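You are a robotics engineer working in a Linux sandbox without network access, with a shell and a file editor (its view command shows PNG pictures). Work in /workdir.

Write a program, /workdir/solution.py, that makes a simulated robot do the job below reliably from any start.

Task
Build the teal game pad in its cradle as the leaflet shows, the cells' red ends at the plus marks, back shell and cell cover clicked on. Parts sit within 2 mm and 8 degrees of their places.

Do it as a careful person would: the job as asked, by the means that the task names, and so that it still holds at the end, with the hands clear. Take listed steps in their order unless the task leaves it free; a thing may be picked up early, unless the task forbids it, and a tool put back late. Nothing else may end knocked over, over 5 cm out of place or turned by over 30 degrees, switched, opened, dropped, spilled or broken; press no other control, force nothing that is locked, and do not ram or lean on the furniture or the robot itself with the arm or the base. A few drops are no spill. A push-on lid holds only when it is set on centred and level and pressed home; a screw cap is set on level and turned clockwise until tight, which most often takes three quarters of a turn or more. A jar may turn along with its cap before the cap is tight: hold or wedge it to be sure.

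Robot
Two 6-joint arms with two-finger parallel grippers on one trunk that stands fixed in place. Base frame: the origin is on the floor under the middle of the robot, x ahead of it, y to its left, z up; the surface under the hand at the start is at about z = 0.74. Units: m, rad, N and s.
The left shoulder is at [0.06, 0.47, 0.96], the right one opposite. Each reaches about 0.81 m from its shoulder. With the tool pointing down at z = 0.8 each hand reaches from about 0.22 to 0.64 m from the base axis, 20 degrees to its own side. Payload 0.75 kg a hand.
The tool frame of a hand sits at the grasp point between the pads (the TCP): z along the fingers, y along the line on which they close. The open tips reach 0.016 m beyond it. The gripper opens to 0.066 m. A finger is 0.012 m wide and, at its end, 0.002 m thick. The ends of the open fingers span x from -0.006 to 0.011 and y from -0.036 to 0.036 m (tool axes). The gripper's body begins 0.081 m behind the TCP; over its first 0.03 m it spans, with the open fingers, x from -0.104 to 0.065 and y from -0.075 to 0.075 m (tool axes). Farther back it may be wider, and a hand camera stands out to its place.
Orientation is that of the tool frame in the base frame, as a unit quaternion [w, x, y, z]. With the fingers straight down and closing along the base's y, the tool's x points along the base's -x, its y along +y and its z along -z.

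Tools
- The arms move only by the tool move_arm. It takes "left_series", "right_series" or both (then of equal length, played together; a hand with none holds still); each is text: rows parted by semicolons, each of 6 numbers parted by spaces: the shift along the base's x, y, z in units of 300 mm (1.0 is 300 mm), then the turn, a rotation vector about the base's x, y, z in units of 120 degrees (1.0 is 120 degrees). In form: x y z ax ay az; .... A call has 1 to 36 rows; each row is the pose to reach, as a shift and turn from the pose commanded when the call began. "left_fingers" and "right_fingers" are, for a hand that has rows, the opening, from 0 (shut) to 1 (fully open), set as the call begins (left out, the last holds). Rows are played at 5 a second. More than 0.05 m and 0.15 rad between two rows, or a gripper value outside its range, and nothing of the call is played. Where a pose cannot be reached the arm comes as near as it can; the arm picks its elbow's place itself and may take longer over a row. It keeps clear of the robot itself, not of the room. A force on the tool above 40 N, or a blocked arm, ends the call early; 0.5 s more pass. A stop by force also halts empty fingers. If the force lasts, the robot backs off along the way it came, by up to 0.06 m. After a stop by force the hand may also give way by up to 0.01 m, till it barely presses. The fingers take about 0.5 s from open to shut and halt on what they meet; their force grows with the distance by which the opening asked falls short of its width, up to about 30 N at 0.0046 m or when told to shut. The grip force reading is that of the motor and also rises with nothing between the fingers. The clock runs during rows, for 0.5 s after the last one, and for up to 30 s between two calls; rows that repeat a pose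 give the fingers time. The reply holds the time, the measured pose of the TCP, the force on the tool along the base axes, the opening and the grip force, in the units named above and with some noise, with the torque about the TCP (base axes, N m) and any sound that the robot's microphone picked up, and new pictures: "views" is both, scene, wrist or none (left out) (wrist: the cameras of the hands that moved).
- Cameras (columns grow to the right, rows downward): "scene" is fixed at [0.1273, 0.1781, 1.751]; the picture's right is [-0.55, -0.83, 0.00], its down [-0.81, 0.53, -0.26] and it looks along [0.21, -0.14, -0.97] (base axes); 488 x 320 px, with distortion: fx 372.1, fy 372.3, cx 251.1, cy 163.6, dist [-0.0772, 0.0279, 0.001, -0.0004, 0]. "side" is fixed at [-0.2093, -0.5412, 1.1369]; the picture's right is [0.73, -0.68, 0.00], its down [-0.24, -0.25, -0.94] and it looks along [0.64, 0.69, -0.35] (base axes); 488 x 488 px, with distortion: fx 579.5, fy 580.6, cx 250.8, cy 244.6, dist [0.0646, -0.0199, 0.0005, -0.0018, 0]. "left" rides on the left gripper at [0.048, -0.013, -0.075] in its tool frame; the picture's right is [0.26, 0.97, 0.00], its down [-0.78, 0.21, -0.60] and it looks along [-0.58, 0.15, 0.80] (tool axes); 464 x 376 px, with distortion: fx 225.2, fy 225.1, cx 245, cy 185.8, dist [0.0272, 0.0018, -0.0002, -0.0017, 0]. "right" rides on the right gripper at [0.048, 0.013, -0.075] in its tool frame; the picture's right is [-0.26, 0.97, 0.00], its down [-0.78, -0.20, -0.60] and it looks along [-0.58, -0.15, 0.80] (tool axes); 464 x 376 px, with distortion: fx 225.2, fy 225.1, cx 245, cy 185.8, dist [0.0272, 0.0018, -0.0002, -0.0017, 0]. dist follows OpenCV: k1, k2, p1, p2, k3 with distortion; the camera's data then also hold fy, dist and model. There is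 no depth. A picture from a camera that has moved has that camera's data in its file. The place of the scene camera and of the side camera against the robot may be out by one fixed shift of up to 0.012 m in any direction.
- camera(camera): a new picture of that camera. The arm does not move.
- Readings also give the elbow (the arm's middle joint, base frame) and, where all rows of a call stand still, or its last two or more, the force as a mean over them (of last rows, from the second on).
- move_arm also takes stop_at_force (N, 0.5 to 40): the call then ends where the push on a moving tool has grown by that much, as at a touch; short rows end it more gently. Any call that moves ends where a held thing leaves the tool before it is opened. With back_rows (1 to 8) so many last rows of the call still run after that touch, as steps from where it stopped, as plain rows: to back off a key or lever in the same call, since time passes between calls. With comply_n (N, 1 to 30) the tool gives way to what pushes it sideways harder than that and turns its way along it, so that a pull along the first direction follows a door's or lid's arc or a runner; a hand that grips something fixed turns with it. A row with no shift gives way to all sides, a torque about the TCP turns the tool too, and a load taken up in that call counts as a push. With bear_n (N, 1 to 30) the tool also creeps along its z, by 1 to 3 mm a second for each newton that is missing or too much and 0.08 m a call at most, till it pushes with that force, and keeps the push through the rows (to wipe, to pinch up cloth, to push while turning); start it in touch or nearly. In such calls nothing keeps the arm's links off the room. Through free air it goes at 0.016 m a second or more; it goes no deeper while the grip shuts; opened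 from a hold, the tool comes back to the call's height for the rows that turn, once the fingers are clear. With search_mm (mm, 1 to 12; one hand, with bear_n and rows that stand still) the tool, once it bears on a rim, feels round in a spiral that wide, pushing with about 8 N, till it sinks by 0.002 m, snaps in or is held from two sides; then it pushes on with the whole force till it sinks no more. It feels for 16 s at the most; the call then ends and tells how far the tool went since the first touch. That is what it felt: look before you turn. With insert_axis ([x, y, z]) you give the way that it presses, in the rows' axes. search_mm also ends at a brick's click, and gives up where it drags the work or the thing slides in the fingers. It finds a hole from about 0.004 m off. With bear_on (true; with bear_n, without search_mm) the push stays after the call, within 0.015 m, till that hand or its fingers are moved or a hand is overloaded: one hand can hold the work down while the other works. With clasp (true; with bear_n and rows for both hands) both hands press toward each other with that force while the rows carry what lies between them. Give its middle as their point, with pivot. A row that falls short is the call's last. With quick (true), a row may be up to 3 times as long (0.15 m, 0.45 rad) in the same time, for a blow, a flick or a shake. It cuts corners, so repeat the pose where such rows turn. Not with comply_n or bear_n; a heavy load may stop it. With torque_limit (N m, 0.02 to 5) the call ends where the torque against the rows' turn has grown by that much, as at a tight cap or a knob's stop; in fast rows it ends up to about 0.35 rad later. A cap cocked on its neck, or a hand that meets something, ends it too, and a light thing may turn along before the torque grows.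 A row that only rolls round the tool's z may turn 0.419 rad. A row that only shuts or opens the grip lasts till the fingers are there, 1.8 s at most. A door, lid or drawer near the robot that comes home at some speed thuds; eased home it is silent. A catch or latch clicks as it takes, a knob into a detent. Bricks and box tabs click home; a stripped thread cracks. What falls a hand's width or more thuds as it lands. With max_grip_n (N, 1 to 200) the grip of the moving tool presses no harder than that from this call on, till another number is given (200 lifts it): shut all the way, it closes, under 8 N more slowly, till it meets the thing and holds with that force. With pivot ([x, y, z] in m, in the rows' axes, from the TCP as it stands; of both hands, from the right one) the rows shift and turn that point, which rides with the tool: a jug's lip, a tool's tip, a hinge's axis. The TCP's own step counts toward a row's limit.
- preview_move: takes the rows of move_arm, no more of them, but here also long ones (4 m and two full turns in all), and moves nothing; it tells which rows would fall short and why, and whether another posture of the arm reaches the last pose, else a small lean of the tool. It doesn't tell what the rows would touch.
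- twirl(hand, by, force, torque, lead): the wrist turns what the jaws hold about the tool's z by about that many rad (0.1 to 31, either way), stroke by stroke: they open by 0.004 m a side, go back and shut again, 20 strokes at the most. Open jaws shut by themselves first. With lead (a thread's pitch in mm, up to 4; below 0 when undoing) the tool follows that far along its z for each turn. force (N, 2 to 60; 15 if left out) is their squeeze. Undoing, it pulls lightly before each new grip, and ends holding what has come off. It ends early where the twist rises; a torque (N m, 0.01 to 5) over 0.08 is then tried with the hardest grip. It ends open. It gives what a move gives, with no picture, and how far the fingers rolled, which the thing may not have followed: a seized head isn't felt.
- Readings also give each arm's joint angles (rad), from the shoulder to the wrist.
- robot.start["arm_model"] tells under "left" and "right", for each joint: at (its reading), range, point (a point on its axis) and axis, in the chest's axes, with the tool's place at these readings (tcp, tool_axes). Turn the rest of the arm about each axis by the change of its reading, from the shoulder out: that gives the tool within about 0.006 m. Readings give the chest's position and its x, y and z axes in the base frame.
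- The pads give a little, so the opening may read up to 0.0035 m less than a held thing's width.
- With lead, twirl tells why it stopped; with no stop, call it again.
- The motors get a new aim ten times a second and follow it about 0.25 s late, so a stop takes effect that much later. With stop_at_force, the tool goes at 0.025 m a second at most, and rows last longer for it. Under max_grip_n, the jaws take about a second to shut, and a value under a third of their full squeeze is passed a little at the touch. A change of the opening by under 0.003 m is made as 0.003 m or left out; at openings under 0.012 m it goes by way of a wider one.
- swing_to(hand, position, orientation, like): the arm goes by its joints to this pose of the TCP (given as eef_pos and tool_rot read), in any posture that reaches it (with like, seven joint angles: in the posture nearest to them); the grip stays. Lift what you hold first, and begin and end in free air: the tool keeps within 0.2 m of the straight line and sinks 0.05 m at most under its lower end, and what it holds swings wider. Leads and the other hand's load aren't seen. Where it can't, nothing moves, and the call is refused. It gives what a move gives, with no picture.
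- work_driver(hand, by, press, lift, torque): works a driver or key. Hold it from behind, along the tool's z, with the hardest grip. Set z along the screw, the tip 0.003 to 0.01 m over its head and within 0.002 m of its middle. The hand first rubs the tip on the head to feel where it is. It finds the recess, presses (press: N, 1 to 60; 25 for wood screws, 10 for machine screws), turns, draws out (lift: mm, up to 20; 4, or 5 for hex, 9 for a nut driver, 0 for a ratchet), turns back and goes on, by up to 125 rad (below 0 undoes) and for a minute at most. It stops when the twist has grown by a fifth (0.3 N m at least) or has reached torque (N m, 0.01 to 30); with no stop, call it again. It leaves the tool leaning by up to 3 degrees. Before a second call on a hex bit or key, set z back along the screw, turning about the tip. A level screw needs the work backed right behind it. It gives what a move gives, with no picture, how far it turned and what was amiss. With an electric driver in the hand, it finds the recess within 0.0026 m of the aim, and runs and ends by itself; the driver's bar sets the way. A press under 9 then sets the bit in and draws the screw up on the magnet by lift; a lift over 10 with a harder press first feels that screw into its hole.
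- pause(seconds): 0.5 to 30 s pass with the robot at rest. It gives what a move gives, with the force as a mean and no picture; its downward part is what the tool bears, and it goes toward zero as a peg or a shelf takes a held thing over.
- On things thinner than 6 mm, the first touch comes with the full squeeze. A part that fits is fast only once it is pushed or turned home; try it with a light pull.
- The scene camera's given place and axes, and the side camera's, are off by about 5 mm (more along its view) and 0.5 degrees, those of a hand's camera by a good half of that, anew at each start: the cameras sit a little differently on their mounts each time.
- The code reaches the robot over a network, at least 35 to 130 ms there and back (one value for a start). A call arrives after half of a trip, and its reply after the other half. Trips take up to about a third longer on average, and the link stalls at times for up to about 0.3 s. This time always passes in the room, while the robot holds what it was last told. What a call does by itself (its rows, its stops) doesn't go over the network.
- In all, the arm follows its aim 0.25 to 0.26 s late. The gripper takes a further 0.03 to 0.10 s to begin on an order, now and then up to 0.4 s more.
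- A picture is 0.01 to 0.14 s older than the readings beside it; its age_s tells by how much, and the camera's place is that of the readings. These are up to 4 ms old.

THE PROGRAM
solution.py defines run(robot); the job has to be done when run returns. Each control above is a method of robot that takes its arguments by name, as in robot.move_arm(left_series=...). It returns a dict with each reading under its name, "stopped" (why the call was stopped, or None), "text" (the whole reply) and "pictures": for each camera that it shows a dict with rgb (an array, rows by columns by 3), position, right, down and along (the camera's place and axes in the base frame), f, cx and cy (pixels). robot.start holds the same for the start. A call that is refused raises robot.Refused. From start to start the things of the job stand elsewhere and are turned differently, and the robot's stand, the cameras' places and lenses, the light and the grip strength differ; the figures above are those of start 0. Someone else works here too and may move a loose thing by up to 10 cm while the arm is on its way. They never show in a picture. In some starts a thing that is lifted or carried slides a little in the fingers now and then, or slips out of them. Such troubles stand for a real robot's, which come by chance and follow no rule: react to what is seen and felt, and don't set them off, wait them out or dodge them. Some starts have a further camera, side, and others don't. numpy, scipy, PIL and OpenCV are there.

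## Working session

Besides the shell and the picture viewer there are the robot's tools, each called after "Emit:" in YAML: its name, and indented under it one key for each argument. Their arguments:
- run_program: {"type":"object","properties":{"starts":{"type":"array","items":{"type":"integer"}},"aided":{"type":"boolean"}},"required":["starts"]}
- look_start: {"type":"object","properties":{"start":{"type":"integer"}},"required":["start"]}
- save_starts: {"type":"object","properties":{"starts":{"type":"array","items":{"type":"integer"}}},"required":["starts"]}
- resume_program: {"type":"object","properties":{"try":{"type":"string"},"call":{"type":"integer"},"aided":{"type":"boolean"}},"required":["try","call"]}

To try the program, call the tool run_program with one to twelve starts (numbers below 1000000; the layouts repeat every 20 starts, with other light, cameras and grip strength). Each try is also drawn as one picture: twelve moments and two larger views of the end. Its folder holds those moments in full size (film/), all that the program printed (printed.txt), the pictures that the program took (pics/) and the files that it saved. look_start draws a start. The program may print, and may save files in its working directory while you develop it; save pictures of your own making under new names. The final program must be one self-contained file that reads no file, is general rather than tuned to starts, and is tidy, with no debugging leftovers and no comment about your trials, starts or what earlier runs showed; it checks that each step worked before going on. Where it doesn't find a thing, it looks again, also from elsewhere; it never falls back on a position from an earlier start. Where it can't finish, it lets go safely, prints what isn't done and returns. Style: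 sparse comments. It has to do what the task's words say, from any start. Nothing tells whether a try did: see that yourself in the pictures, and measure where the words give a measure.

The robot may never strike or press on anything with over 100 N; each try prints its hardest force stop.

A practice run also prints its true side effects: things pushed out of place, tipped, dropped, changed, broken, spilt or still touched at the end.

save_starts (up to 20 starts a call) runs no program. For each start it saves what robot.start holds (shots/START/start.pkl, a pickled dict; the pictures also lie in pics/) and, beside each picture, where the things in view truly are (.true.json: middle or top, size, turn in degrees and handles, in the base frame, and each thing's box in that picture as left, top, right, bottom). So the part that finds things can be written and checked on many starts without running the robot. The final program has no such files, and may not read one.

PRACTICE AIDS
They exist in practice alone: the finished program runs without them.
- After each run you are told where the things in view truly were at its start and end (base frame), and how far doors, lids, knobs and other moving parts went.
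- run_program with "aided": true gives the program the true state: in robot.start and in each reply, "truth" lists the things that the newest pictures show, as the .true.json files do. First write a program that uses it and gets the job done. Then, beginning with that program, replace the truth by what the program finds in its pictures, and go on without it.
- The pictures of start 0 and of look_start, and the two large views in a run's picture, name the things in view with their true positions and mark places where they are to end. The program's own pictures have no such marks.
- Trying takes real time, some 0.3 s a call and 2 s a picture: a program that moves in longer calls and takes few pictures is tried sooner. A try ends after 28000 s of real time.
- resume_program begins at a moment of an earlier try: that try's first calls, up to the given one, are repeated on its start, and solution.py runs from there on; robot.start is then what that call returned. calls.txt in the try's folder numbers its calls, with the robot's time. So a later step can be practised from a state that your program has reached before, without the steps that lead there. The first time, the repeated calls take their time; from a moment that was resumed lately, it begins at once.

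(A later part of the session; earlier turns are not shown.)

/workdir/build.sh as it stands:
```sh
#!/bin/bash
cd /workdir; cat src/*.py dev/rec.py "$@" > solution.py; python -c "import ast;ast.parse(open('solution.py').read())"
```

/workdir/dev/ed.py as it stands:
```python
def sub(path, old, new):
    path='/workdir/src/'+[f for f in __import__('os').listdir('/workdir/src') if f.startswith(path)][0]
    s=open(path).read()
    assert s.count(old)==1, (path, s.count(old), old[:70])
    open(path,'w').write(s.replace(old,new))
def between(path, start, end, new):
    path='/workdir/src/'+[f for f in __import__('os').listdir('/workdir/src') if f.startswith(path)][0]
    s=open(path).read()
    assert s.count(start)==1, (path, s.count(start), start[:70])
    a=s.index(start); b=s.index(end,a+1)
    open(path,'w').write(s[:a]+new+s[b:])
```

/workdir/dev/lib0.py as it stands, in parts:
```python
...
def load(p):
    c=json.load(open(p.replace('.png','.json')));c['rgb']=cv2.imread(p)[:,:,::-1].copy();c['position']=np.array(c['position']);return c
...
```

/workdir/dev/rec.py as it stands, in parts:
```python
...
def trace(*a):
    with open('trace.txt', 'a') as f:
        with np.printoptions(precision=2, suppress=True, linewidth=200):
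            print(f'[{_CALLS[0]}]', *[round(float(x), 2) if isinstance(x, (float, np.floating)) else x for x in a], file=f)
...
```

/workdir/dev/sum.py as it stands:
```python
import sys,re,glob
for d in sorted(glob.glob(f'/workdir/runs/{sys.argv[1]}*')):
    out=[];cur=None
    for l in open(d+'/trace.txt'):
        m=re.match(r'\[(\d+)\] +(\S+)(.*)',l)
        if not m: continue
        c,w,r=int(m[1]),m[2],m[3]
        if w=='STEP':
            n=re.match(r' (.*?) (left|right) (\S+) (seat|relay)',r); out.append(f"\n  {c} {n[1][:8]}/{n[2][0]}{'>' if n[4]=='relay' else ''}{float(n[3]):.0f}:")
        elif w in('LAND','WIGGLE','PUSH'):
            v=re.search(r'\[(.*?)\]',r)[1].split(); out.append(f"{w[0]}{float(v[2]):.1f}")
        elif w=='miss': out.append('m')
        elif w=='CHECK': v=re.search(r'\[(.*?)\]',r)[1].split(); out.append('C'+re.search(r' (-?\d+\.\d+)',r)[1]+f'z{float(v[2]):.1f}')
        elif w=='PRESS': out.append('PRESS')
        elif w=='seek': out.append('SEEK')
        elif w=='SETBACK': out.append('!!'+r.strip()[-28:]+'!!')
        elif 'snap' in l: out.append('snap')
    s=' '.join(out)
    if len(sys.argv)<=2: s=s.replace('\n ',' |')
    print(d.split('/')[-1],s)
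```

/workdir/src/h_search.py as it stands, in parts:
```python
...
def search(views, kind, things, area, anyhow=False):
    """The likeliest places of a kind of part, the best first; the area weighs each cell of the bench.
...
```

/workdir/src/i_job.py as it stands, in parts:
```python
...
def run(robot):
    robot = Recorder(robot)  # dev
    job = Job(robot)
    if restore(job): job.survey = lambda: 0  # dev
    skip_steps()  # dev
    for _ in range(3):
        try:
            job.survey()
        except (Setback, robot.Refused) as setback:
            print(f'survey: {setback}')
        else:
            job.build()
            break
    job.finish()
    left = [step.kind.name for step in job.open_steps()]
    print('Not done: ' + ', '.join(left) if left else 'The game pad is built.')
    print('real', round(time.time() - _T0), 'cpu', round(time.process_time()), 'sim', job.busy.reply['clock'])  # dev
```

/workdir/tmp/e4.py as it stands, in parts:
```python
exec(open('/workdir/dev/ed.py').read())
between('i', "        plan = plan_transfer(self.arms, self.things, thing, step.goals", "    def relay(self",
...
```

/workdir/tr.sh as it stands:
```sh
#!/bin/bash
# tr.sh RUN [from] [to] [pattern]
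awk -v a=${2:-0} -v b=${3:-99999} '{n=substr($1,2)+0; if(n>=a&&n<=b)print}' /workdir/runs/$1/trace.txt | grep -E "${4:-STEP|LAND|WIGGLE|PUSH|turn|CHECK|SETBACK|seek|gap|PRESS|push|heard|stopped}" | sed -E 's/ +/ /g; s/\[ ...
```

```bash
cd /workdir && cat > dev/t81.py <<'EOF'
import re,glob,collections,numpy as np
D=collections.defaultdict(list);Zs=collections.defaultdict(list)
for f in sorted(glob.glob('/workdir/runs/02[0-3]*/trace.txt')):
    cur=None
    for l in open(f):
        m=re.search(r'STEP (.*?) (left|right) \S+ (seat|relay) lean (\S+) \S+ \[(.*?)\]',l)
        if m: cur=m[1];z=float(m[5].split()[2]);Zs[cur].append(z)
        m=re.search(r' gap (\S+) (\S+)',l)
        if m: D[cur,float(m[2])].append(float(m[1])-float(m[2]))
for k,v in D.items(): print(k,len(v),np.percentile(v,[10,50,90]).round(1))
for k,v in Zs.items(): print(k,len(v),np.percentile(v,[10,50,90]).round(1))
EOF
python dev/t81.py; python - <<'EOF'
import json,glob
seen={}
for f in glob.glob('/workdir/shots/*/pics/*.true.json')+glob.glob('/workdir/shots/*/*.true.json'):
    d=json.load(open(f))
    for t in (d if isinstance(d,list) else d.get('things',[])):
        seen.setdefault(t['name'],t)
for k,t in seen.items(): print({a:b for a,b in t.items() if a!='box'})
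EOF
```

```text
('menu key', 7.35) 32 [-1.4 -1.2 -1.2]
('cross key', 25.6) 15 [-1.4 -1.   3.5]
('motor', 13.6) 36 [-1.3 -1.1 -0.7]
('shoulder key', 31.7) 44 [-1.  -0.7 -0.5]
('shoulder key', 6.9) 11 [-0.6 -0.5 -0.4]
('square pad', 42.0) 16 [-0.7 -0.6 -0.1]
('pink key', 10.9) 14 [-1.7 -1.4 -1.3]
('orange key', 10.9) 16 [-1.7 -1.4 -1.2]
('purple key', 10.9) 13 [-1.8 -1.4 -1.2]
('white key', 10.9) 15 [-1.8 -1.4 -1.1]
('board', 56.2) 5 [-1.1 -1.  -1. ]
('cell', 14.15) 8 [-1.2 -1.2 -1.2]
('back shell', 59.2) 4 [-1.  -1.  -0.9]
('back shell', 60.0) 3 [-0.6 -0.6 -0.5]
('cover', 49.0) 3 [-1.  -1.  -0.9]
('narrow pad', 15.1) 2 [-0.3 -0.2 -0.2]
('board', 37.6) 2 [-0.5  0.5  1.5]
('menu key', 11.3) 2 [-1.4 -1.3 -1.2]
menu key 37 [746.1 746.8 747.6]
cross key 23 [746.3 747.8 749.5]
motor 38 [750.8 751.6 752.1]
shoulder key 83 [744.  746.4 747.2]
square pad 18 [742.  756.2 767.1]
pink key 18 [746.7 747.2 747.9]
orange key 18 [746.8 747.2 748.2]
purple key 13 [747.  747.5 748.3]
white key 16 [747.  747.4 748.1]
board 7 [746.4 753.9 757.4]
cell 8 [745.2 745.8 746.1]
back shell 8 [752.  754.9 755.3]
cover 3 [743.6 744.7 744.8]
narrow pad 2 [756.2 756.2 756.3]
{'name': 'orange round key', 'centre': [0.307, -0.041, 0.747], 'size': [0.015, 0.015, 0.015], 'yaw': 54.0, 'tilt': 0, 'foot_top_z': [0.74, 0.755]}
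{'name': 'purple round key', 'centre': [0.563, -0.391, 0.747], 'size': [0.015, 0.015, 0.015], 'yaw': -120.0, 'tilt': 0, 'foot_top_z': [0.74, 0.755]}
{'name': 'white round key', 'centre': [0.441, -0.432, 0.747], 'size': [0.015, 0.015, 0.015], 'yaw': 93.0, 'tilt': 0, 'foot_top_z': [0.74, 0.755]}
{'name': 'pink round key', 'centre': [0.335, -0.422, 0.747], 'size': [0.015, 0.015, 0.015], 'yaw': 143.0, 'tilt': 0, 'foot_top_z': [0.74, 0.755]}
{'name': 'cross key', 'centre': [0.634, -0.31, 0.749], 'size': [0.034, 0.034, 0.019], 'yaw': 19.0, 'tilt': 0, 'foot_top_z': [0.74, 0.759]}
{'name': 'menu key', 'centre': [0.368, -0.15, 0.747], 'size': [0.014, 0.01, 0.014], 'yaw': 139.0, 'tilt': 0, 'foot_top_z': [0.74, 0.754]}
{'name': 'shoulder key', 'centre': [0.295, -0.31, 0.747], 'size': [0.032, 0.013, 0.015], 'yaw': -25.0, 'tilt': 0, 'foot_top_z': [0.74, 0.755]}
{'name': 'rumble motor', 'centre': [0.468, -0.293, 0.752], 'size': [0.014, 0.014, 0.024], 'yaw': -35.0, 'tilt': 0, 'foot_top_z': [0.74, 0.764]}
{'name': 'square contact pad', 'centre': [0.475, 0.206, 0.756], 'size': [0.042, 0.042, 0.004], 'yaw': -77.0, 'tilt': 0, 'foot_top_z': [0.754, 0.758]}
{'name': 'narrow contact pad', 'centre': [0.502, 0.092, 0.756], 'size': [0.038, 0.015, 0.004], 'yaw': 13.0, 'tilt': 0, 'foot_top_z': [0.754, 0.758]}
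{'name': 'circuit board', 'centre': [0.571, 0.25, 0.757], 'size': [0.126, 0.048, 0.013], 'yaw': -113.0, 'tilt': 10, 'foot_top_z': [0.74, 0.775]}
{'name': 'pad cell', 'centre': [0.358, 0.039, 0.747], 'size': [0.05, 0.014, 0.014], 'yaw': 22.0, 'tilt': 0, 'foot_top_z': [0.74, 0.754]}
```

```bash
cd /workdir && tail -qn1 runs/022*/printed.txt runs/021*/printed.txt; ./build.sh; free -m
```

```text
real 1686 cpu 186 sim 1508.7
real 2691 cpu 100 sim 1835.3
real 1229 cpu 86 sim 1103.2
real 1384 cpu 93 sim 1233.5
real 1683 cpu 132 sim 1404.0
real 288 cpu 47 sim 326.7
real 815 cpu 75 sim 752.0
real 833 cpu 85 sim 826.1
real 800 cpu 153 sim 850.9
real 1804 cpu 98 sim 1274.8
real 2825 cpu 141 sim 1997.1
real 1724 cpu 89 sim 1331.6
               total        used        free      shared  buff/cache   available
Mem:            3984         372        3557          13         292        3612
Swap:              0           0           0
```

```bash
cd /workdir && python - <<'EOF'
exec(open('/workdir/dev/ed.py').read())
sub('i',"'sim', job.busy.reply['clock'])  # dev","'sim', job.busy.reply['clock'], 'MB', __import__('resource').getrusage(0).ru_maxrss // 1024)  # dev")
EOF
./build.sh; cp -r src src_024
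```

```text
(no output)
```

Emit:
run_program:
  starts: [55,56,57,58,59,60,73]

```text
start 55: the program ran to its end; ended at 1389 s after 488 calls; force stops 0; side effects: none; picture: runs/024_start55/film.png
truly, at the start (base frame, m): orange round key middle [0.491, -0.075, 0.747], turned 30.0 degrees; purple round key middle [0.307, 0.199, 0.747], turned 38.0 degrees; white round key middle [0.256, -0.016, 0.747], turned -74.0 degrees; pink round key middle [0.228, -0.06, 0.747], turned 119.0 degrees; cross key middle [0.352, -0.112, 0.749], turned -113.0 degrees; menu key middle [0.316, -0.009, 0.747], turned -159.0 degrees; menu key middle [0.468, -0.033, 0.747], turned 104.0 degrees; shoulder key middle [0.356, -0.04, 0.747], turned -106.0 degrees; rumble motor middle [0.283, -0.283, 0.752], turned 139.0 degrees; shoulder key middle [0.449, -0.147, 0.747], turned 110.0 degrees; rumble motor middle [0.328, 0.056, 0.752], turned -94.0 degrees; square contact pad middle [0.413, 0.367, 0.756], turned -90.0 degrees; square contact pad middle [0.413, 0.301, 0.756], turned -90.0 degrees; narrow contact pad middle [0.413, 0.249, 0.756], turned 0.0 degrees; circuit board middle [0.576, 0.326, 0.746], turned -92.0 degrees; pad cell middle [0.302, 0.131, 0.747], turned 83.0 degrees
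truly, at the end (base frame, m): orange round key middle [0.527, 0.122, 0.749], turned 58.0 degrees; purple round key middle [0.509, 0.113, 0.752], turned -54.0 degrees; white round key middle [0.5, 0.132, 0.752], turned -99.0 degrees; pink round key middle [0.518, 0.141, 0.749], turned 42.0 degrees; cross key middle [0.487, 0.046, 0.759], turned -19.0 degrees; menu key middle [0.495, 0.101, 0.754], turned 72.0 degrees; menu key middle [0.487, 0.078, 0.756], turned -108.0 degrees; shoulder key middle [0.42, 0.053, 0.756], turned 80.0 degrees; rumble motor middle [0.478, 0.016, 0.77], turned -44.0 degrees; shoulder key middle [0.517, 0.033, 0.766], turned -109.0 degrees; rumble motor middle [0.524, 0.158, 0.758], turned -125.0 degrees; square contact pad middle [0.426, 0.05, 0.762], turned 178.0 degrees; square contact pad middle [0.423, 0.055, 0.748], turned -180.0 degrees; narrow contact pad middle [0.413, 0.249, 0.756], turned 0.0 degrees; circuit board middle [0.576, 0.326, 0.746], turned -92.0 degrees; pad cell middle [0.302, 0.131, 0.747], turned 83.0 degrees
square pad: the square pad is not in its seat
square pad: the square pad is not in its seat
square pad: the square pad slid in the fingers
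square pad: the square pad does not sit right
square pad: the square pad cannot be reached
Not done: square pad, narrow pad, board, cell, cell, back shell, cover
real 1821 cpu 144 sim 1388.1 MB 671

start 56: the program ran to its end; ended at 1847 s after 571 calls; force stops 0; side effects: none; picture: runs/024_start56/film.png
truly, at the start (base frame, m): orange round key middle [0.324, -0.252, 0.747], turned 95.0 degrees; purple round key middle [0.386, 0.051, 0.747], turned -15.0 degrees; white round key middle [0.464, -0.152, 0.747], turned -49.0 degrees; pink round key middle [0.422, -0.11, 0.747], turned 128.0 degrees; cross key middle [0.377, -0.251, 0.749], turned -92.0 degrees; menu key middle [0.539, -0.239, 0.747], turned 145.0 degrees; menu key middle [0.341, -0.093, 0.747], turned 30.0 degrees; shoulder key middle [0.476, -0.091, 0.747], turned -104.0 degrees; rumble motor middle [0.46, -0.193, 0.752], turned 70.0 degrees; shoulder key middle [0.577, -0.113, 0.747], turned -129.0 degrees; rumble motor middle [0.616, -0.174, 0.752], turned -99.0 degrees; square contact pad middle [0.471, 0.32, 0.756], turned -84.0 degrees; square contact pad middle [0.478, 0.254, 0.756], turned -84.0 degrees; narrow contact pad middle [0.483, 0.202, 0.756], turned 6.0 degrees; circuit board middle [0.638, 0.253, 0.75], turned -20.0 degrees; pad cell middle [0.328, 0.073, 0.747], turned -58.0 degrees
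truly, at the end (base frame, m): orange round key middle [0.496, 0.087, 0.76], turned -151.0 degrees; purple round key middle [0.482, 0.073, 0.76], turned -150.0 degrees; white round key middle [0.469, 0.089, 0.762], turned -163.0 degrees; pink round key middle [0.483, 0.1, 0.763], turned -50.0 degrees; cross key middle [0.477, 0.002, 0.76], turned 176.0 degrees; menu key middle [0.485, 0.034, 0.762], turned -94.0 degrees; menu key middle [0.487, 0.058, 0.763], turned 87.0 degrees; shoulder key middle [0.514, 0.089, 0.769], turned -93.0 degrees; rumble motor middle [0.484, 0.119, 0.771], turned 8.0 degrees; shoulder key middle [0.508, -0.003, 0.767], turned -93.0 degrees; rumble motor middle [0.475, -0.03, 0.768], turned -28.0 degrees; square contact pad middle [0.471, 0.32, 0.756], turned -84.0 degrees; square contact pad middle [0.478, 0.254, 0.756], turned -84.0 degrees; narrow contact pad middle [0.483, 0.202, 0.756], turned 6.0 degrees; circuit board middle [0.638, 0.253, 0.75], turned -20.0 degrees; pad cell middle [0.328, 0.073, 0.747], turned -58.0 degrees
pink key: the pink key is not where it was
shoulder key: the shoulder key does not sit right
square pad: the white key does not sit right
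white key: the grip on the white key failed
white key: the grip on the white key failed
white key: the grip on the white key failed
white key: the white key is not where it was
white key: the grip on the white key failed
Not done: white key, square pad, square pad, narrow pad, board, cell, cell, back shell, cover
real 1968 cpu 260 sim 1845.0 MB 652

start 57: the program ran to its end; ended at 1568 s after 590 calls; force stops 0; side effects: none; picture: runs/024_start57/film.png
truly, at the start (base frame, m): orange round key middle [0.477, -0.181, 0.747], turned -41.0 degrees; purple round key middle [0.531, -0.16, 0.747], turned 50.0 degrees; white round key middle [0.573, -0.078, 0.747], turned 99.0 degrees; pink round key middle [0.433, -0.233, 0.747], turned 25.0 degrees; cross key middle [0.43, -0.065, 0.749], turned -18.0 degrees; menu key middle [0.49, -0.097, 0.747], turned -141.0 degrees; menu key middle [0.441, -0.12, 0.747], turned 71.0 degrees; shoulder key middle [0.288, 0.067, 0.747], turned -51.0 degrees; rumble motor middle [0.272, -0.04, 0.752], turned -58.0 degrees; shoulder key middle [0.344, 0.009, 0.747], turned -32.0 degrees; rumble motor middle [0.32, -0.208, 0.752], turned -36.0 degrees; square contact pad middle [0.425, 0.357, 0.756], turned -84.0 degrees; square contact pad middle [0.432, 0.292, 0.756], turned -84.0 degrees; narrow contact pad middle [0.437, 0.24, 0.756], turned 6.0 degrees; circuit board middle [0.32, 0.215, 0.755], turned -54.0 degrees; pad cell middle [0.275, 0.165, 0.747], turned -127.0 degrees
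truly, at the end (base frame, m): orange round key middle [0.44, 0.138, 0.756], turned 123.0 degrees; purple round key middle [0.425, 0.124, 0.756], turned 168.0 degrees; white round key middle [0.41, 0.138, 0.756], turned -64.0 degrees; pink round key middle [0.425, 0.153, 0.756], turned -153.0 degrees; cross key middle [0.425, 0.052, 0.758], turned 90.0 degrees; menu key middle [0.415, 0.083, 0.757], turned -90.0 degrees; menu key middle [0.415, 0.108, 0.757], turned 89.0 degrees; shoulder key middle [0.456, 0.141, 0.764], turned -90.0 degrees; rumble motor middle [0.425, 0.17, 0.767], turned -74.0 degrees; shoulder key middle [0.456, 0.049, 0.764], turned -90.0 degrees; rumble motor middle [0.424, 0.021, 0.767], turned 173.0 degrees; square contact pad middle [0.425, 0.052, 0.766], turned -90.0 degrees; square contact pad middle [0.425, 0.138, 0.766], turned 90.0 degrees; narrow contact pad middle [0.415, 0.096, 0.766], turned -90.0 degrees; circuit board middle [0.425, 0.095, 0.774], turned -90.0 degrees; pad cell middle [0.413, 0.095, 0.778], turned -91.0 degrees
The game pad is built.
real 1799 cpu 121 sim 1566.4 MB 504

start 58: the program ran to its end; ended at 1668 s after 540 calls; force stops 5, the hardest at 47 N; side effects: gp pad0 is still touched; picture: runs/024_start58/film.png
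truly, at the start (base frame, m): orange round key middle [0.323, -0.183, 0.747], turned 65.0 degrees; purple round key middle [0.327, 0.091, 0.747], turned 42.0 degrees; white round key middle [0.477, -0.271, 0.747], turned 88.0 degrees; pink round key middle [0.554, -0.216, 0.747], turned 44.0 degrees; cross key middle [0.37, -0.108, 0.749], turned -173.0 degrees; menu key middle [0.513, -0.325, 0.747], turned -162.0 degrees; menu key middle [0.637, -0.29, 0.747], turned -15.0 degrees; shoulder key middle [0.416, -0.412, 0.747], turned -34.0 degrees; rumble motor middle [0.401, -0.054, 0.752], turned -42.0 degrees; shoulder key middle [0.481, -0.14, 0.747], turned 171.0 degrees; rumble motor middle [0.407, -0.212, 0.752], turned -86.0 degrees; square contact pad middle [0.502, 0.255, 0.756], turned -92.0 degrees; square contact pad middle [0.5, 0.189, 0.756], turned -92.0 degrees; narrow contact pad middle [0.497, 0.137, 0.756], turned -2.0 degrees; circuit board middle [0.411, 0.181, 0.746], turned -90.0 degrees; pad cell middle [0.362, 0.132, 0.747], turned 91.0 degrees
truly, at the end (base frame, m): 
purple key: the purple key is not where it was
square pad: the square pad is not in its seat
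square pad: the square pad slid in the fingers
square pad: the square pad does not sit right
square pad: the left arm stopped: stopped in row 11 (left hand): the force on the tool passed its limit at 43 N (the readings are from after the stop); the commanded pose is now the measured one
square pad: the left arm stopped: stopped in row 27 (left hand): the force on the tool passed its limit at 47 N (the readings are from after the stop); the commanded pose is now the measured one
Not done: square pad, square pad, narrow pad, board, cell, cell, back shell, cover
real 2403 cpu 132 sim 1666.3 MB 627

start 59: the program ran to its end; ended at 1218 s after 418 calls; force stops 0; side effects: none; picture: runs/024_start59/film.png
truly, at the start (base frame, m): orange round key middle [0.321, -0.185, 0.747], turned -70.0 degrees; purple round key middle [0.488, -0.266, 0.747], turned 164.0 degrees; white round key middle [0.409, -0.249, 0.747], turned 14.0 degrees; pink round key middle [0.409, -0.204, 0.747], turned -134.0 degrees; cross key middle [0.496, -0.425, 0.749], turned 163.0 degrees; menu key middle [0.392, -0.172, 0.747], turned -3.0 degrees; menu key middle [0.283, -0.149, 0.747], turned 103.0 degrees; shoulder key middle [0.644, -0.235, 0.747], turned -130.0 degrees; rumble motor middle [0.509, -0.215, 0.752], turned -151.0 degrees; shoulder key middle [0.404, -0.357, 0.747], turned -103.0 degrees; rumble motor middle [0.554, -0.245, 0.752], turned 9.0 degrees; square contact pad middle [0.513, 0.209, 0.756], turned -95.0 degrees; square contact pad middle [0.508, 0.143, 0.756], turned -95.0 degrees; narrow contact pad middle [0.504, 0.091, 0.756], turned -5.0 degrees; circuit board middle [0.366, 0.018, 0.757], turned 99.0 degrees; pad cell middle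 [0.371, -0.017, 0.747], turned -113.0 degrees
truly, at the end (base frame, m): orange round key middle [0.546, -0.034, 0.75], turned 125.0 degrees; purple round key middle [0.527, -0.042, 0.753], turned 4.0 degrees; white round key middle [0.519, -0.024, 0.753], turned -163.0 degrees; pink round key middle [0.538, -0.016, 0.75], turned 172.0 degrees; cross key middle [0.502, -0.108, 0.763], turned -22.0 degrees; menu key middle [0.512, -0.054, 0.756], turned -111.0 degrees; menu key middle [0.504, -0.076, 0.759], turned -111.0 degrees; shoulder key middle [0.531, -0.122, 0.766], turned -111.0 degrees; rumble motor middle [0.545, 0.001, 0.759], turned 158.0 degrees; shoulder key middle [0.545, -0.027, 0.767], turned -108.0 degrees; rumble motor middle [0.491, -0.137, 0.775], turned 3.0 degrees; square contact pad middle [0.496, -0.104, 0.774], turned 161.0 degrees; square contact pad middle [0.534, -0.028, 0.761], turned -110.0 degrees; narrow contact pad middle [0.503, 0.091, 0.756], turned -5.0 degrees; circuit board middle [0.366, 0.018, 0.757], turned 99.0 degrees; pad cell middle [0.371, -0.017, 0.747], turned -113.0 degrees
shoulder key: the grip on the shoulder key failed
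square pad: the square pad is not in its seat
square pad: the grip on the square pad failed
square pad: the grip on the square pad failed
square pad: the grip on the square pad failed
square pad: the grip on the square pad failed
Not done: square pad, narrow pad, board, cell, cell, back shell, cover
real 1479 cpu 115 sim 1216.3 MB 450

start 60: the program ran to its end; ended at 100 s after 49 calls; force stops 0; side effects: none; picture: runs/024_start60/film.png
truly, at the start (base frame, m): orange round key middle [0.489, -0.009, 0.747], turned 137.0 degrees; purple round key middle [0.346, 0.012, 0.747], turned 150.0 degrees; white round key middle [0.447, -0.035, 0.747], turned -100.0 degrees; pink round key middle [0.491, -0.061, 0.747], turned -125.0 degrees; cross key middle [0.313, -0.258, 0.749], turned 76.0 degrees; menu key middle [0.338, 0.091, 0.747], turned -18.0 degrees; menu key middle [0.542, -0.053, 0.747], turned -11.0 degrees; shoulder key middle [0.393, -0.107, 0.747], turned 131.0 degrees; rumble motor middle [0.295, -0.094, 0.752], turned -158.0 degrees; shoulder key middle [0.339, 0.188, 0.747], turned -168.0 degrees; rumble motor middle [0.347, -0.036, 0.752], turned -134.0 degrees; square contact pad middle [0.469, 0.408, 0.756], turned -102.0 degrees; square contact pad middle [0.456, 0.343, 0.756], turned -102.0 degrees; narrow contact pad middle [0.446, 0.293, 0.756], turned -12.0 degrees; circuit board middle [0.55, 0.371, 0.759], turned -96.0 degrees; pad cell middle [0.341, 0.246, 0.747], turned -160.0 degrees
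truly, at the end (base frame, m): orange round key middle [0.489, -0.009, 0.747], turned 137.0 degrees; purple round key middle [0.346, 0.012, 0.747], turned 150.0 degrees; white round key middle [0.447, -0.035, 0.747], turned -100.0 degrees; pink round key middle [0.491, -0.061, 0.747], turned -125.0 degrees; cross key middle [0.313, -0.258, 0.749], turned 76.0 degrees; menu key middle [0.338, 0.091, 0.747], turned -18.0 degrees; menu key middle [0.542, -0.053, 0.747], turned -11.0 degrees; shoulder key middle [0.393, -0.107, 0.747], turned 131.0 degrees; rumble motor middle [0.295, -0.094, 0.752], turned -158.0 degrees; shoulder key middle [0.339, 0.188, 0.747], turned -168.0 degrees; rumble motor middle [0.347, -0.036, 0.752], turned -134.0 degrees; square contact pad middle [0.469, 0.408, 0.756], turned -102.0 degrees; square contact pad middle [0.456, 0.343, 0.756], turned -102.0 degrees; narrow contact pad middle [0.446, 0.293, 0.756], turned -12.0 degrees; circuit board middle [0.55, 0.371, 0.759], turned -96.0 degrees; pad cell middle [0.341, 0.246, 0.747], turned -160.0 degrees
survey: the front shell is not on the mat
survey: the front shell is not on the mat
survey: the front shell is not on the mat
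Not done: pink key, orange key, purple key, white key, menu key, menu key, cross key, motor, motor, shoulder key, shoulder key, square pad, square pad, narrow pad, board, cell, cell, back shell, cover
real 71 cpu 5 sim 98.8 MB 186

start 73: the program ran to its end; ended at 2037 s after 707 calls; force stops 0; side effects: none; picture: runs/024_start73/film.png
truly, at the start (base frame, m): orange round key middle [0.404, -0.118, 0.747], turned 122.0 degrees; purple round key middle [0.611, -0.078, 0.747], turned 178.0 degrees; white round key middle [0.349, -0.151, 0.747], turned -23.0 degrees; pink round key middle [0.616, -0.155, 0.747], turned -41.0 degrees; cross key middle [0.617, -0.285, 0.749], turned 21.0 degrees; menu key middle [0.492, -0.275, 0.747], turned -116.0 degrees; menu key middle [0.482, -0.159, 0.747], turned -131.0 degrees; shoulder key middle [0.452, -0.292, 0.747], turned 94.0 degrees; rumble motor middle [0.362, 0.012, 0.752], turned 117.0 degrees; shoulder key middle [0.402, -0.057, 0.747], turned 122.0 degrees; rumble motor middle [0.358, -0.219, 0.752], turned -117.0 degrees; square contact pad middle [0.458, 0.327, 0.756], turned -87.0 degrees; square contact pad middle [0.461, 0.261, 0.756], turned -87.0 degrees; narrow contact pad middle [0.464, 0.21, 0.756], turned 3.0 degrees; circuit board middle [0.432, -0.021, 0.755], turned -107.0 degrees; pad cell middle [0.374, 0.115, 0.747], turned -64.0 degrees
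truly, at the end (base frame, m): orange round key middle [0.54, 0.088, 0.756], turned 146.0 degrees; purple round key middle [0.508, 0.073, 0.762], turned 104.0 degrees; white round key middle [0.511, 0.089, 0.756], turned 145.0 degrees; pink round key middle [0.507, 0.108, 0.762], turned -10.0 degrees; cross key middle [0.525, 0.003, 0.758], turned 0.0 degrees; menu key middle [0.515, 0.058, 0.757], turned -90.0 degrees; menu key middle [0.515, 0.034, 0.757], turned -90.0 degrees; shoulder key middle [0.557, 0.092, 0.764], turned -90.0 degrees; rumble motor middle [0.525, 0.12, 0.767], turned -139.0 degrees; shoulder key middle [0.557, 0.0, 0.764], turned -90.0 degrees; rumble motor middle [0.525, -0.028, 0.767], turned 124.0 degrees; square contact pad middle [0.458, 0.327, 0.756], turned -87.0 degrees; square contact pad middle [0.461, 0.261, 0.756], turned -87.0 degrees; narrow contact pad middle [0.464, 0.21, 0.756], turned 3.0 degrees; circuit board middle [0.636, 0.27, 0.746], turned -75.0 degrees; pad cell middle [0.374, 0.115, 0.747], turned -64.0 degrees
pink key: the pink key is not where it was
menu key: the menu key does not sit right
cross key: the grip on the cross key failed
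cross key: the grip on the cross key failed
shoulder key: the shoulder key cannot be reached
shoulder key: the shoulder key slid in the fingers
square pad: the purple key is not in its seat
purple key: the grip on the purple key failed
purple key: the grip on the purple key failed
purple key: the grip on the purple key failed
purple key: the grip on the purple key failed
purple key: the grip on the purple key failed
Not done: purple key, square pad, square pad, narrow pad, board, cell, cell, back shell, cover
real 2160 cpu 176 sim 2035.6 MB 681
```

```bash
cd /workdir && python dev/sum.py 024
```

```text
024_start55  | 50 pink key/l2: m m L3.7 L0.1 C0.7z1.3 C0.74z0.5  | 78 orange k/r>4:  | 91 orange k/l1: L1.6 C0.72z1.0  | 108 purple k/l1: L4.6 L0.6 C0.63z0.5  | 125 white ke/l1: L1.8 C0.8z0.7  | 141 menu key/l2: m L1.9 L0.9 C0.63z0.4  | 162 menu key/l6: SEEK  | 167 menu key/l6: m L4.8 W-0.2 C0.61z-0.2  | 188 cross ke/r4: SEEK  | 195 cross ke/r4: L5.1 L0.1 C0.62z-0.7  | 213 motor/l0: m L5.4 P-0.7 C0.61z-1.0  | 239 motor/r1: L4.6 P-1.7 C0.69z-1.0 C0.69z-0.6  | 264 shoulder/l3: L9.4 W3.6 C0.59z0.9  | 281 shoulder/r>6:  | 294 shoulder/l3: m L9.0 W10.2 W10.0 W9.9 L8.9 W9.7 W9.7 L9.7 W9.7 W9.5 W9.4 L8.6 W8.4 W3.6 C0.6z0.9 C0.74z0.3 C0.81z0.3 C0.64z0.0 C0.74z0.4 C0.68z0.2 C0.65z0.2 C0.66z-0.7 C0.61z0.7 C0.71z1.0 C0.69z0.1 C0.66z-0.5  | 355 square p/l3: L4.1 W4.1 W4.0 L3.1 L0.2 C0.82z0.6  | 381 square p/l3: m L0.8 C0.15z-4.5 C0.15z-5.1 !!quare pad is not in its seat!! SEEK SEEK  | 412 square p/l8: m L-3.6 C0.22z-3.2 C0.22z-3.2 !!quare pad is not in its seat!! SEEK SEEK  | 443 square p/l3: m m !!uare pad slid in the fingers!!  | 467 square p/l4: L1.6 W1.3 C0.83z-3.5 C0.82z-3.6 !!quare pad does not sit right!!  | 486 square p/linf: !!square pad cannot be reached!!
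024_start56  | 48 pink key/r>6:  | 60 pink key/l2: !!pink key is not where it was!! SEEK SEEK  | 73 pink key/l2: m m L3.7 L-0.0 C0.76z1.4 C0.76z0.6  | 102 orange k/r>5:  | 115 orange k/l1: m L4.4 L-0.1 C0.73z1.0  | 137 purple k/l1: L3.5 L2.3 C0.69z0.6  | 155 white ke/r>5:  | 169 white ke/l1: L5.5 W5.4 W0.5 C0.7z0.5  | 188 menu key/r>5:  | 201 menu key/l2: L1.9 L-0.4 C0.65z0.1  | 219 menu key/r6: L3.8 L3.9 W4.6 W4.5 L4.3 W4.6 W1.4 L-0.1 C0.56z0.5  | 253 cross ke/r3: L7.3 W6.9 W3.3 L0.4 C0.63z-0.7  | 272 motor/r>3:  | 284 motor/l0: m L5.5 P-0.8 C0.69z-0.1  | 311 motor/r1: m L5.0 P1.7 P-2.9 C0.71z-0.4 C0.72z-0.3  | 348 shoulder/r>6:  | 361 shoulder/l3: L10.3 W9.5 W7.6 W3.0 C0.59z0.7  | 381 shoulder/r10: L12.1 W10.8 W12.7 L11.1 W12.6 L12.1 W8.0 W3.0 C0.56z1.5 C0.6z3.0 PRESS C0.56z2.7 C0.65z3.2 !!ulder key does not sit right!!  | 434 shoulder/r11: m L12.3 W10.2 W10.3 W9.1 W8.9 L8.0 W6.2 L0.5 C0.61z0.6 C0.68z-1.0 C0.38z0.8 C0.45z-0.3 C0.41z0.3 !!white key does not sit right!!  | 484 white ke/l7:  | 485 white ke/l8:  | 487 white ke/l3: !!grip on the white key failed!! SEEK SEEK  | 505 white ke/l>21:  | 506 white ke/l>26: m !!grip on the white key failed!! SEEK  | 521 white ke/l>39: !!grip on the white key failed!! SEEK  | 532 white ke/l>36: !!hite key is not where it was!! SEEK SEEK SEEK  | 560 white ke/l11: !!grip on the white key failed!!
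024_start57  | 49 pink key/r>5:  | 61 pink key/l2: L3.7 L0.4 C0.72z0.5  | 79 orange k/r>4: m  | 96 orange k/l1: m m L4.3 L-0.5 C0.75z0.7  | 122 purple k/r>5:  | 136 purple k/l1: L3.0 L-0.2 C0.64z0.4  | 154 white ke/r>7:  | 167 white ke/l1: L2.9 L-0.0 C0.74z0.7  | 186 menu key/r>5:  | 199 menu key/l2: L3.0 L-0.6 C0.65z-0.0  | 217 menu key/r>5:  | 230 menu key/l1: L2.4 L0.5 C0.59z-0.2  | 251 cross ke/r3: L8.3 W2.6 L2.2 C0.65z-0.9  | 271 motor/l0: L5.5 P-0.2 C0.66z0.4  | 293 motor/r1: L4.6 P-1.0 C0.72z-1.2 C0.67z0.0 PRESS C0.68z0.5  | 334 shoulder/l2: L10.8 W5.6 L2.1 C0.62z2.7 C0.69z0.5  | 354 shoulder/l3: m m L9.6 W2.9 C0.61z0.9 C0.72z-0.3 C0.8z0.5 C0.86z0.3 C0.67z-0.1 C0.65z1.1 C0.68z-0.5 C0.66z-0.1 C0.73z1.7 C0.78z0.4 C0.72z0.0 C0.7z-0.2  | 387 square p/l3: L2.4 L0.2 C0.86z0.5  | 404 square p/l2: L0.3 C0.86z0.5  | 420 narrow p/l1: L2.5 L-0.3 C0.87z0.6 C0.87z0.5 C0.87z1.4 C0.87z0.9 C0.59z0.3 C0.65z1.9 C0.68z0.8 C0.67z-0.1 C0.7z1.9 C0.66z1.1  | 451 board/l0: L4.9 L-0.0 C0.71z-0.8  | 468 cell/l0: m L5.2 L4.9 C0.76z5.5 PRESS snap  | 499 cell/l11: L7.1 C0.74z7.8 PRESS snap C0.72z-0.8 C0.65z0.1 C0.72z-0.5  | 532 back she/l3: L4.7 C0.78z-0.2 PRESS snap  | 559 cover/l0: SEEK  | 562 cover/l0: L1.4 C0.71z2.5 PRESS snap
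024_start58  | 48 pink key/r>6:  | 61 pink key/l2: L3.2 L2.3 C0.7z1.9 C0.69z1.5  | 82 orange k/r>6: m  | 99 orange k/l3: L5.8 W6.1 W1.8 C0.64z0.9  | 118 purple k/l3: !!rple key is not where it was!! SEEK SEEK  | 128 purple k/l3: L2.8 L-0.8 C0.57z0.4  | 145 white ke/r>5: m  | 162 white ke/l1: L5.0 W0.3 C0.61z1.6 C0.69z0.9  | 182 menu key/r>7:  | 196 menu key/l3: L0.0 C0.56z0.8  | 213 menu key/r3: L4.4 W0.2 C0.58z0.8  | 235 cross ke/r1: L6.1 L3.4 L0.9 C0.69z-0.8  | 253 motor/l1: L6.4 W5.2 P0.3 C0.67z0.3  | 277 motor/r0: L4.3 P1.3 P-1.9 C0.72z0.5  | 306 shoulder/r>8:  | 318 shoulder/l5: L9.9 W9.8 W5.6 L1.5 L9.9 W8.2 W3.5 C0.5z0.7  | 347 shoulder/r5: L10.4 W10.6 W8.7 W8.1 W4.4 L3.3 C0.61z2.6 C0.64z1.2 C0.68z-0.8 C0.73z0.6 C0.72z0.6 C0.72z0.7 C0.65z0.0 C0.65z-0.5 C0.64z1.4 C0.64z1.8 C0.58z2.2 C0.62z1.4 C0.59z-0.6 C0.57z0.6 C0.66z0.5  | 393 square p/l4: L3.6 W3.6 W3.5 L3.0 L-0.0 C0.17z5.0 C0.15z4.3 !!quare pad is not in its seat!! SEEK  | 424 square p/l11: m m m L8.3 W5.4 L5.1 W5.8 W4.1 L2.9 W4.3 W3.5 !!uare pad slid in the fingers!!  | 464 square p/l4: L6.2 W6.0 W5.0 L5.4 W4.2 W4.4 L7.3 W8.1 W5.5 L3.6 W3.7 W2.4 L2.4 W2.5 C0.72z7.2 C0.72z7.3 !!quare pad does not sit right!!  | 507 square p/l5: L11.7 W10.4 L9.4 W8.0 !!pose is now the measured one!! !!pose is now the measured one!!
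024_start59  | 46 pink key/r5: L3.4 L0.4 C0.75z1.4 C0.73z0.9  | 66 orange k/r6: L1.4 C0.67z1.2 C0.73z0.8  | 86 purple k/r3: m L5.2 W0.1 C0.55z0.6  | 108 white ke/r3: L3.9 L0.5 C0.73z1.2 C0.74z0.7  | 129 menu key/r3: L0.8 C0.61z0.3  | 146 menu key/r2: L3.0 L-0.1 C0.64z-0.1  | 166 cross ke/r1: m L4.1 L-1.2 C0.62z-1.1  | 187 motor/r2: L4.7 P-0.2 C0.68z0.1  | 208 motor/r0: L3.8 P-2.1 C0.62z-0.0  | 229 shoulder/r9: L11.1 W9.4 W5.0 L3.5 C0.58z0.2  | 248 shoulder/r9: !!p on the shoulder key failed!! SEEK SEEK  | 266 shoulder/r5: L8.8 W7.1 L3.5 C0.49z1.9 C0.59z1.4 C0.65z-0.7 C0.76z0.6 C0.73z0.7 C0.7z0.5 C0.65z0.8 C0.64z0.6 C0.66z-0.2 C0.59z-0.0 C0.59z-0.1 C0.61z0.2 C0.65z0.5  | 296 square p/l6: L5.3 W3.8 L3.4 W4.7 W3.1 L3.1 W4.5 W2.7 C0.75z1.2 C0.77z1.1  | 324 square p/l>22:  | 336 square p/r18: m L0.7 C0.17z1.2 C0.15z1.0 !!quare pad is not in its seat!! SEEK  | 363 square p/r10: !!rip on the square pad failed!! SEEK  | 374 square p/r24: !!rip on the square pad failed!! SEEK  | 385 square p/r27: m m m m !!rip on the square pad failed!! SEEK  | 408 square p/r10: !!rip on the square pad failed!!
024_start60 
024_start73  | 49 pink key/r>8: !!pink key is not where it was!! SEEK SEEK  | 60 pink key/r>9: m  | 77 pink key/l3: m L6.2 W0.7 C0.77z1.4 C0.79z0.8  | 102 orange k/r>6:  | 115 orange k/l3: m L1.9 C0.78z0.4  | 136 purple k/r>10: m m  | 159 purple k/l3: m L2.2 L0.1 C0.66z0.5  | 183 white ke/r>5:  | 196 white ke/l2: L5.8 W0.1 C0.76z0.5  | 214 menu key/r>7: m m  | 235 menu key/l3: L2.5 L0.0 C0.59z0.5 C0.6z0.2 PRESS C0.65z0.7  | 268 menu key/r>11:  | 281 menu key/l7: L2.2 L0.1 C0.51z0.3 C0.57z0.2 !! menu key does not sit right!!  | 304 menu key/l15: m m L1.2 C0.59z0.7  | 332 cross ke/r6: !!grip on the cross key failed!! SEEK  | 346 cross ke/r6: !!grip on the cross key failed!! SEEK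  | 360 cross ke/r6: m L5.3 L4.6 W2.0 L1.3 C0.67z-0.7  | 383 motor/l0: m L5.7 P-0.8 C0.78z-0.1  | 410 motor/r2: L8.3 W6.5 L6.9 W8.6 W8.4 L5.5 P6.3 L6.3 W2.7 P-0.8 C0.69z-1.2 C0.67z-0.8  | 459 shoulder/r>8: m  | 477 shoulder/l5: L11.1 W9.7 W5.6 L3.3 C0.65z1.1  | 497 shoulder/linf: SEEK  | 501 shoulder/linf:  | 501 board/l>-94: m !!oulder key cannot be reached!! SEEK  | 523 shoulder/r>20:  | 535 shoulder/r15: L11.9 W11.5 L11.9 W9.9 W10.2 W9.9 W11.5 L11.2 W10.1 W9.9 !!lder key slid in the fingers!!  | 577 shoulder/r18: L11.7 W10.1 W10.4 L11.7 W11.7 L11.8 W10.2 L11.4 W10.2 W6.8 L6.3 W6.6 W6.4 C0.67z1.0 C0.78z0.4 C0.75z0.4 C0.63z0.1 C0.69z-0.1 C0.67z-0.2 C0.09z-5.7 C0.12z-6.3 C0.12z-6.8 !!urple key is not in its seat!! SEEK  | 643 purple k/l>27: !!rip on the purple key failed!! SEEK  | 654 purple k/l>26: !!rip on the purple key failed!! SEEK  | 666 purple k/l>28: !!rip on the purple key failed!! SEEK  | 677 purple k/l>26: m !!rip on the purple key failed!! SEEK  | 692 purple k/l>29: m !!rip on the purple key failed!!
```

View /workdir/runs/024_start55/film.png

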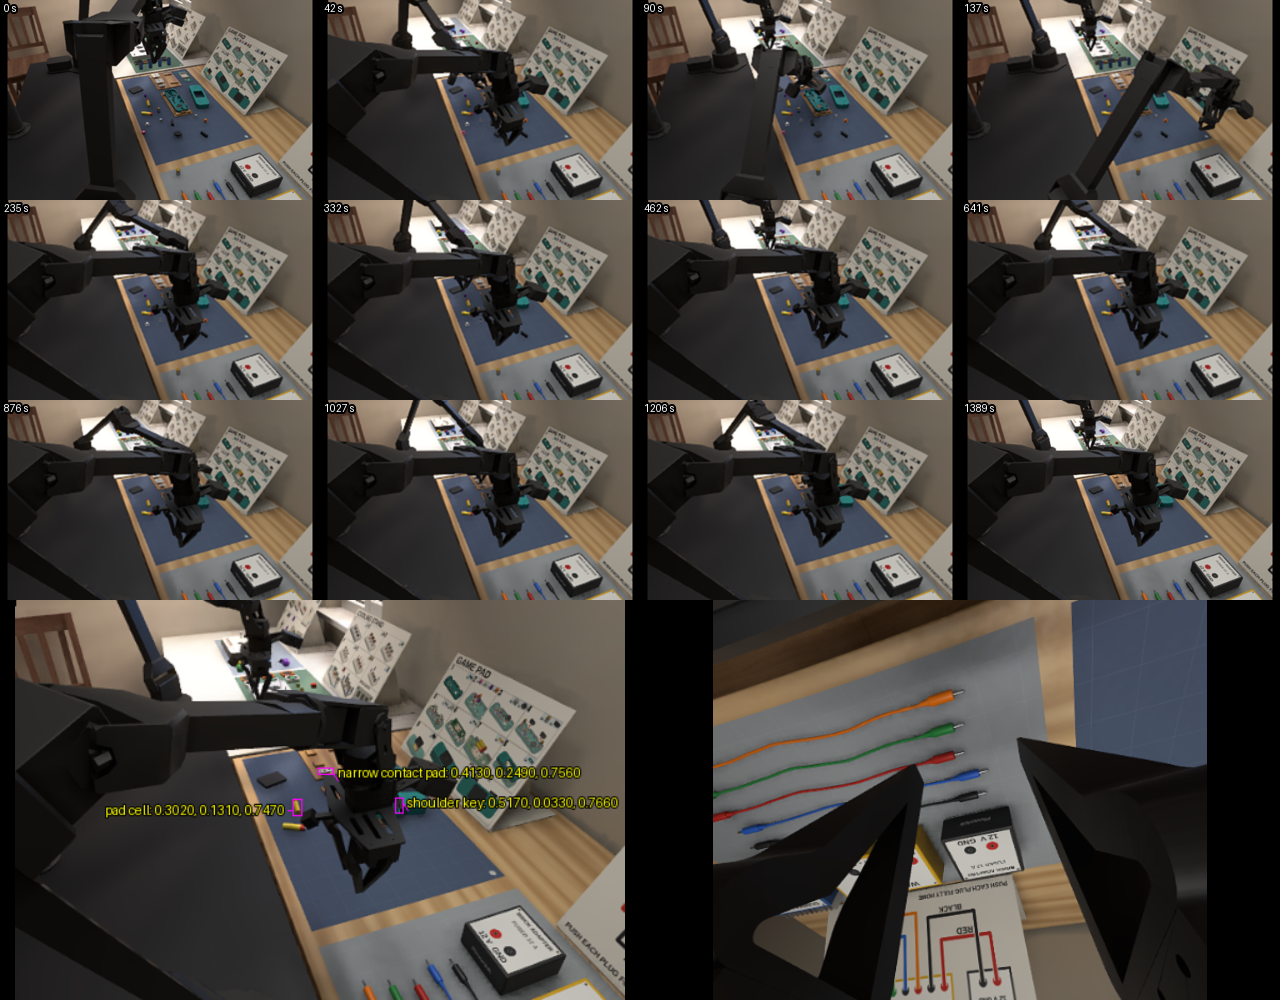

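```bash
cd /workdir && W=170 ./tr.sh 024_start55 381 404 "."; cat dev/show.py
```

```text
[381] base 0.69 391 [-0.67 0.88 -1.06 0.17 -0.29 0.35]
[381] CHECK square pad 0.82 [-0.18 -0.29 0.61 0.26 -0.27 -0.61] [0.84, 0.86, 0.83]
[381] STEP square pad left 2.63 seat lean 6.35 6.15 [410.16 375.6 754.72] width 42 True at [-0.18 0. 0.53]
[382] see 0.86 330 [-0.14 0.19 0.32 -0.03 -0.12 0.09]
[383] see 0.82 322 [0.08 0.21 -0.14 -0.1 -0.01 0.08]
[384] see 0.81 319 [-0.01 -0.16 0.15 0. -0.15 0.06]
[385] see 0.8 321 [0.02 -0.02 -0.05 0.06 -0.01 -0.05]
[385] miss [0.27 -0.04 1.55 0. 0. -0.]
[386] see 0.87 318 [-0.19 -0.09 0.2 0.07 0.11 -0.]
[387] see 0.83 322 [-0.08 0.02 -0.23 -0.08 0.03 -0.03]
[388] see 0.81 321 [0.26 -0.12 0.02 0.03 -0.03 0.04]
[389] see 0.82 324 [-0.04 0.16 -0.07 -0.11 -0.12 0.13]
[390] gap 41.4 42 8.4 miss [-0.98 -0.84 -1.27 0.39 -0.37 0.13]
[391] held 0.78 288 [-0.14 0.16 -0.23 -0. -0.57 -0.12]
[392] held 0.79 287 [-0. -0.02 -0.08 0.09 0.01 0.13]
[392] base 0.66 335 [0.12 -0.48 0. -0.19 0.18 -0.24]
[392] ERR square pad [-2.39 -1.97 24.29 0.18 0.04 -0.1] [-1.33 -0.28 0.9]
[393] held 0.79 288 [0.05 0.01 -0.08 0.07 -0.17 0.01]
[393] base 0.66 382 [-0.04 -0.02 -0.13 0.06 -0.03 -0.05]
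[393] ERR square pad [1.56 1.74 12.61 -0.2 -0.23 0.39] [-3.61 0.02 1.5]
[394] held 0.8 288 [0.05 -0.02 -0.07 0.12 0.03 0.03]
[394] base 0.62 406 [0.17 -0.12 -0.35 0.01 0.02 0.]
[394] ERR square pad [0.74 -0.14 7.71 -0.05 -0.26 0.14] [1.78 -0.26 2.]
[395] held 0.81 286 [0.04 -0.03 -0.07 0.08 0.1 0.05]
[395] base 0.66 420 [-0.2 0.18 0.21 -0.02 -0. -0.03]
[395] ERR square pad [0.14 0.28 2.91 -0.12 -0.2 -0.01] [1.91 0.03 1.4]
[396] held 0.82 287 [0.03 0.01 -0.07 0.12 -0.06 0.06]
[396] base 0.67 417 [-0.02 -0.02 0.25 -0.02 0.02 -0.02]
[396] LAND square pad [0.96 0.31 0.81 0.08 -0.19 -0.03] [-7.72 -1.25 1.6]
[399] base 0.22 482 [-4.84 0.69 1.45 0.19 -0.1 -0.04]
[400] base 0.16 427 [1.88 0.12 0.04 0.28 -0.1 -0.49]
[401] base 0.16 327 [5.02 1.16 -2.17 0.31 -0.06 0.3]
[401] CHECK square pad 0.15 [0.16 -1.49 -4.54 -1.03 1.3 -0.62] [0.18, 0.21, 0.23]
[402] base 0.16 454 [-1.54 -1.41 0.78 0.35 -0.13 -0.69]
[403] base 0.15 324 [-0.62 1.73 0.9 0.33 -0.11 -0.05]
[403] CHECK square pad 0.15 [0.2 -0.61 -5.07 0.39 1.79 -3.35] [0.18, 0.21, 0.23, 0.2, 0.24]
[403] SETBACK the square pad is not in its seat
exec(open('/workdir/dev/logs.py').read())
K={k.name:k for k in [*KEYS.values(),MENU,CROSS,MOTOR,SHOULDER,SQUARE,NARROW,BOARD,CELL,BACK,COVER,FRONT]}
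def show(run,cs,s=3,half=(70,60),cols=4,full=False,plain=False,only=None,gam=.7,on=False):
    L=readlog(run);ims=[]
    for c in cs:
        S=[l for l in L if l['what']=='sight' and l['call']==c]
        call=[l for l in L if l['what']=='call' and l['call']==c][0]
        if not call['reply'].get('pictures'): continue
        side=S[0]['side'] if S else next(iter(call['reply']['pictures']))
        mount=([l['mount'] for l in L if l['what']=='sight' and l['side']==side]+[dummy_arm(side).mount])[0]
        p=logpic(run,c,side,L,mount,S[0]['camera'] if S else None)
        if only: S=[l for l in S if only in l['kind']]
        items=[(K[l['kind']].shape,inverse(p.pose)@l['pose']) for l in S]
        tip=p.project(carry(inverse(mount),TIP))-(0,15)
        if on and S: tip=p.pixels(carry(S[0]['pose'],K[S[0]['kind']].shape.middle))
        f=np.vstack([np.linspace(a,b,8) for a,b in zip(finger_section(16.5),np.roll(finger_section(16.5),2,0))])
        items.append(p.project(carry(inverse(mount),on_fingers(f,p.gap).reshape(-1,3))))
        box=None if full else np.r_[tip-half,tip+half]
        ims.append(label(draw(p,[] if plain else items,s,box,gam),f'{c} '+' '.join(f"{l['kind'][:4]}:{l['support']:.2f}" for l in S)))
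    tile(ims,cols)
if __name__=='__main__':
    a=sys.argv;o=eval('dict('+(a[3] if len(a)>3 else '')+')');show(a[1],eval(a[2]),**o)
```

```bash
cd /workdir && python dev/show.py 024_start55 "[395,396,399,400,401,402]" "s=1,cols=3,plain=True,full=True"; grep -n "" runs/024_start55/calls.txt | sed -n 395,401p | cut -c1-330
```

```text
395:395 1108.7 s move_arm
396:396 1110.6 s move_arm
397:397 1111.6 s move_arm
398:398 1117.8 s move_arm
399:399 1120.0 s move_arm
400:400 1122.1 s move_arm
401:401 1126.5 s move_arm
```

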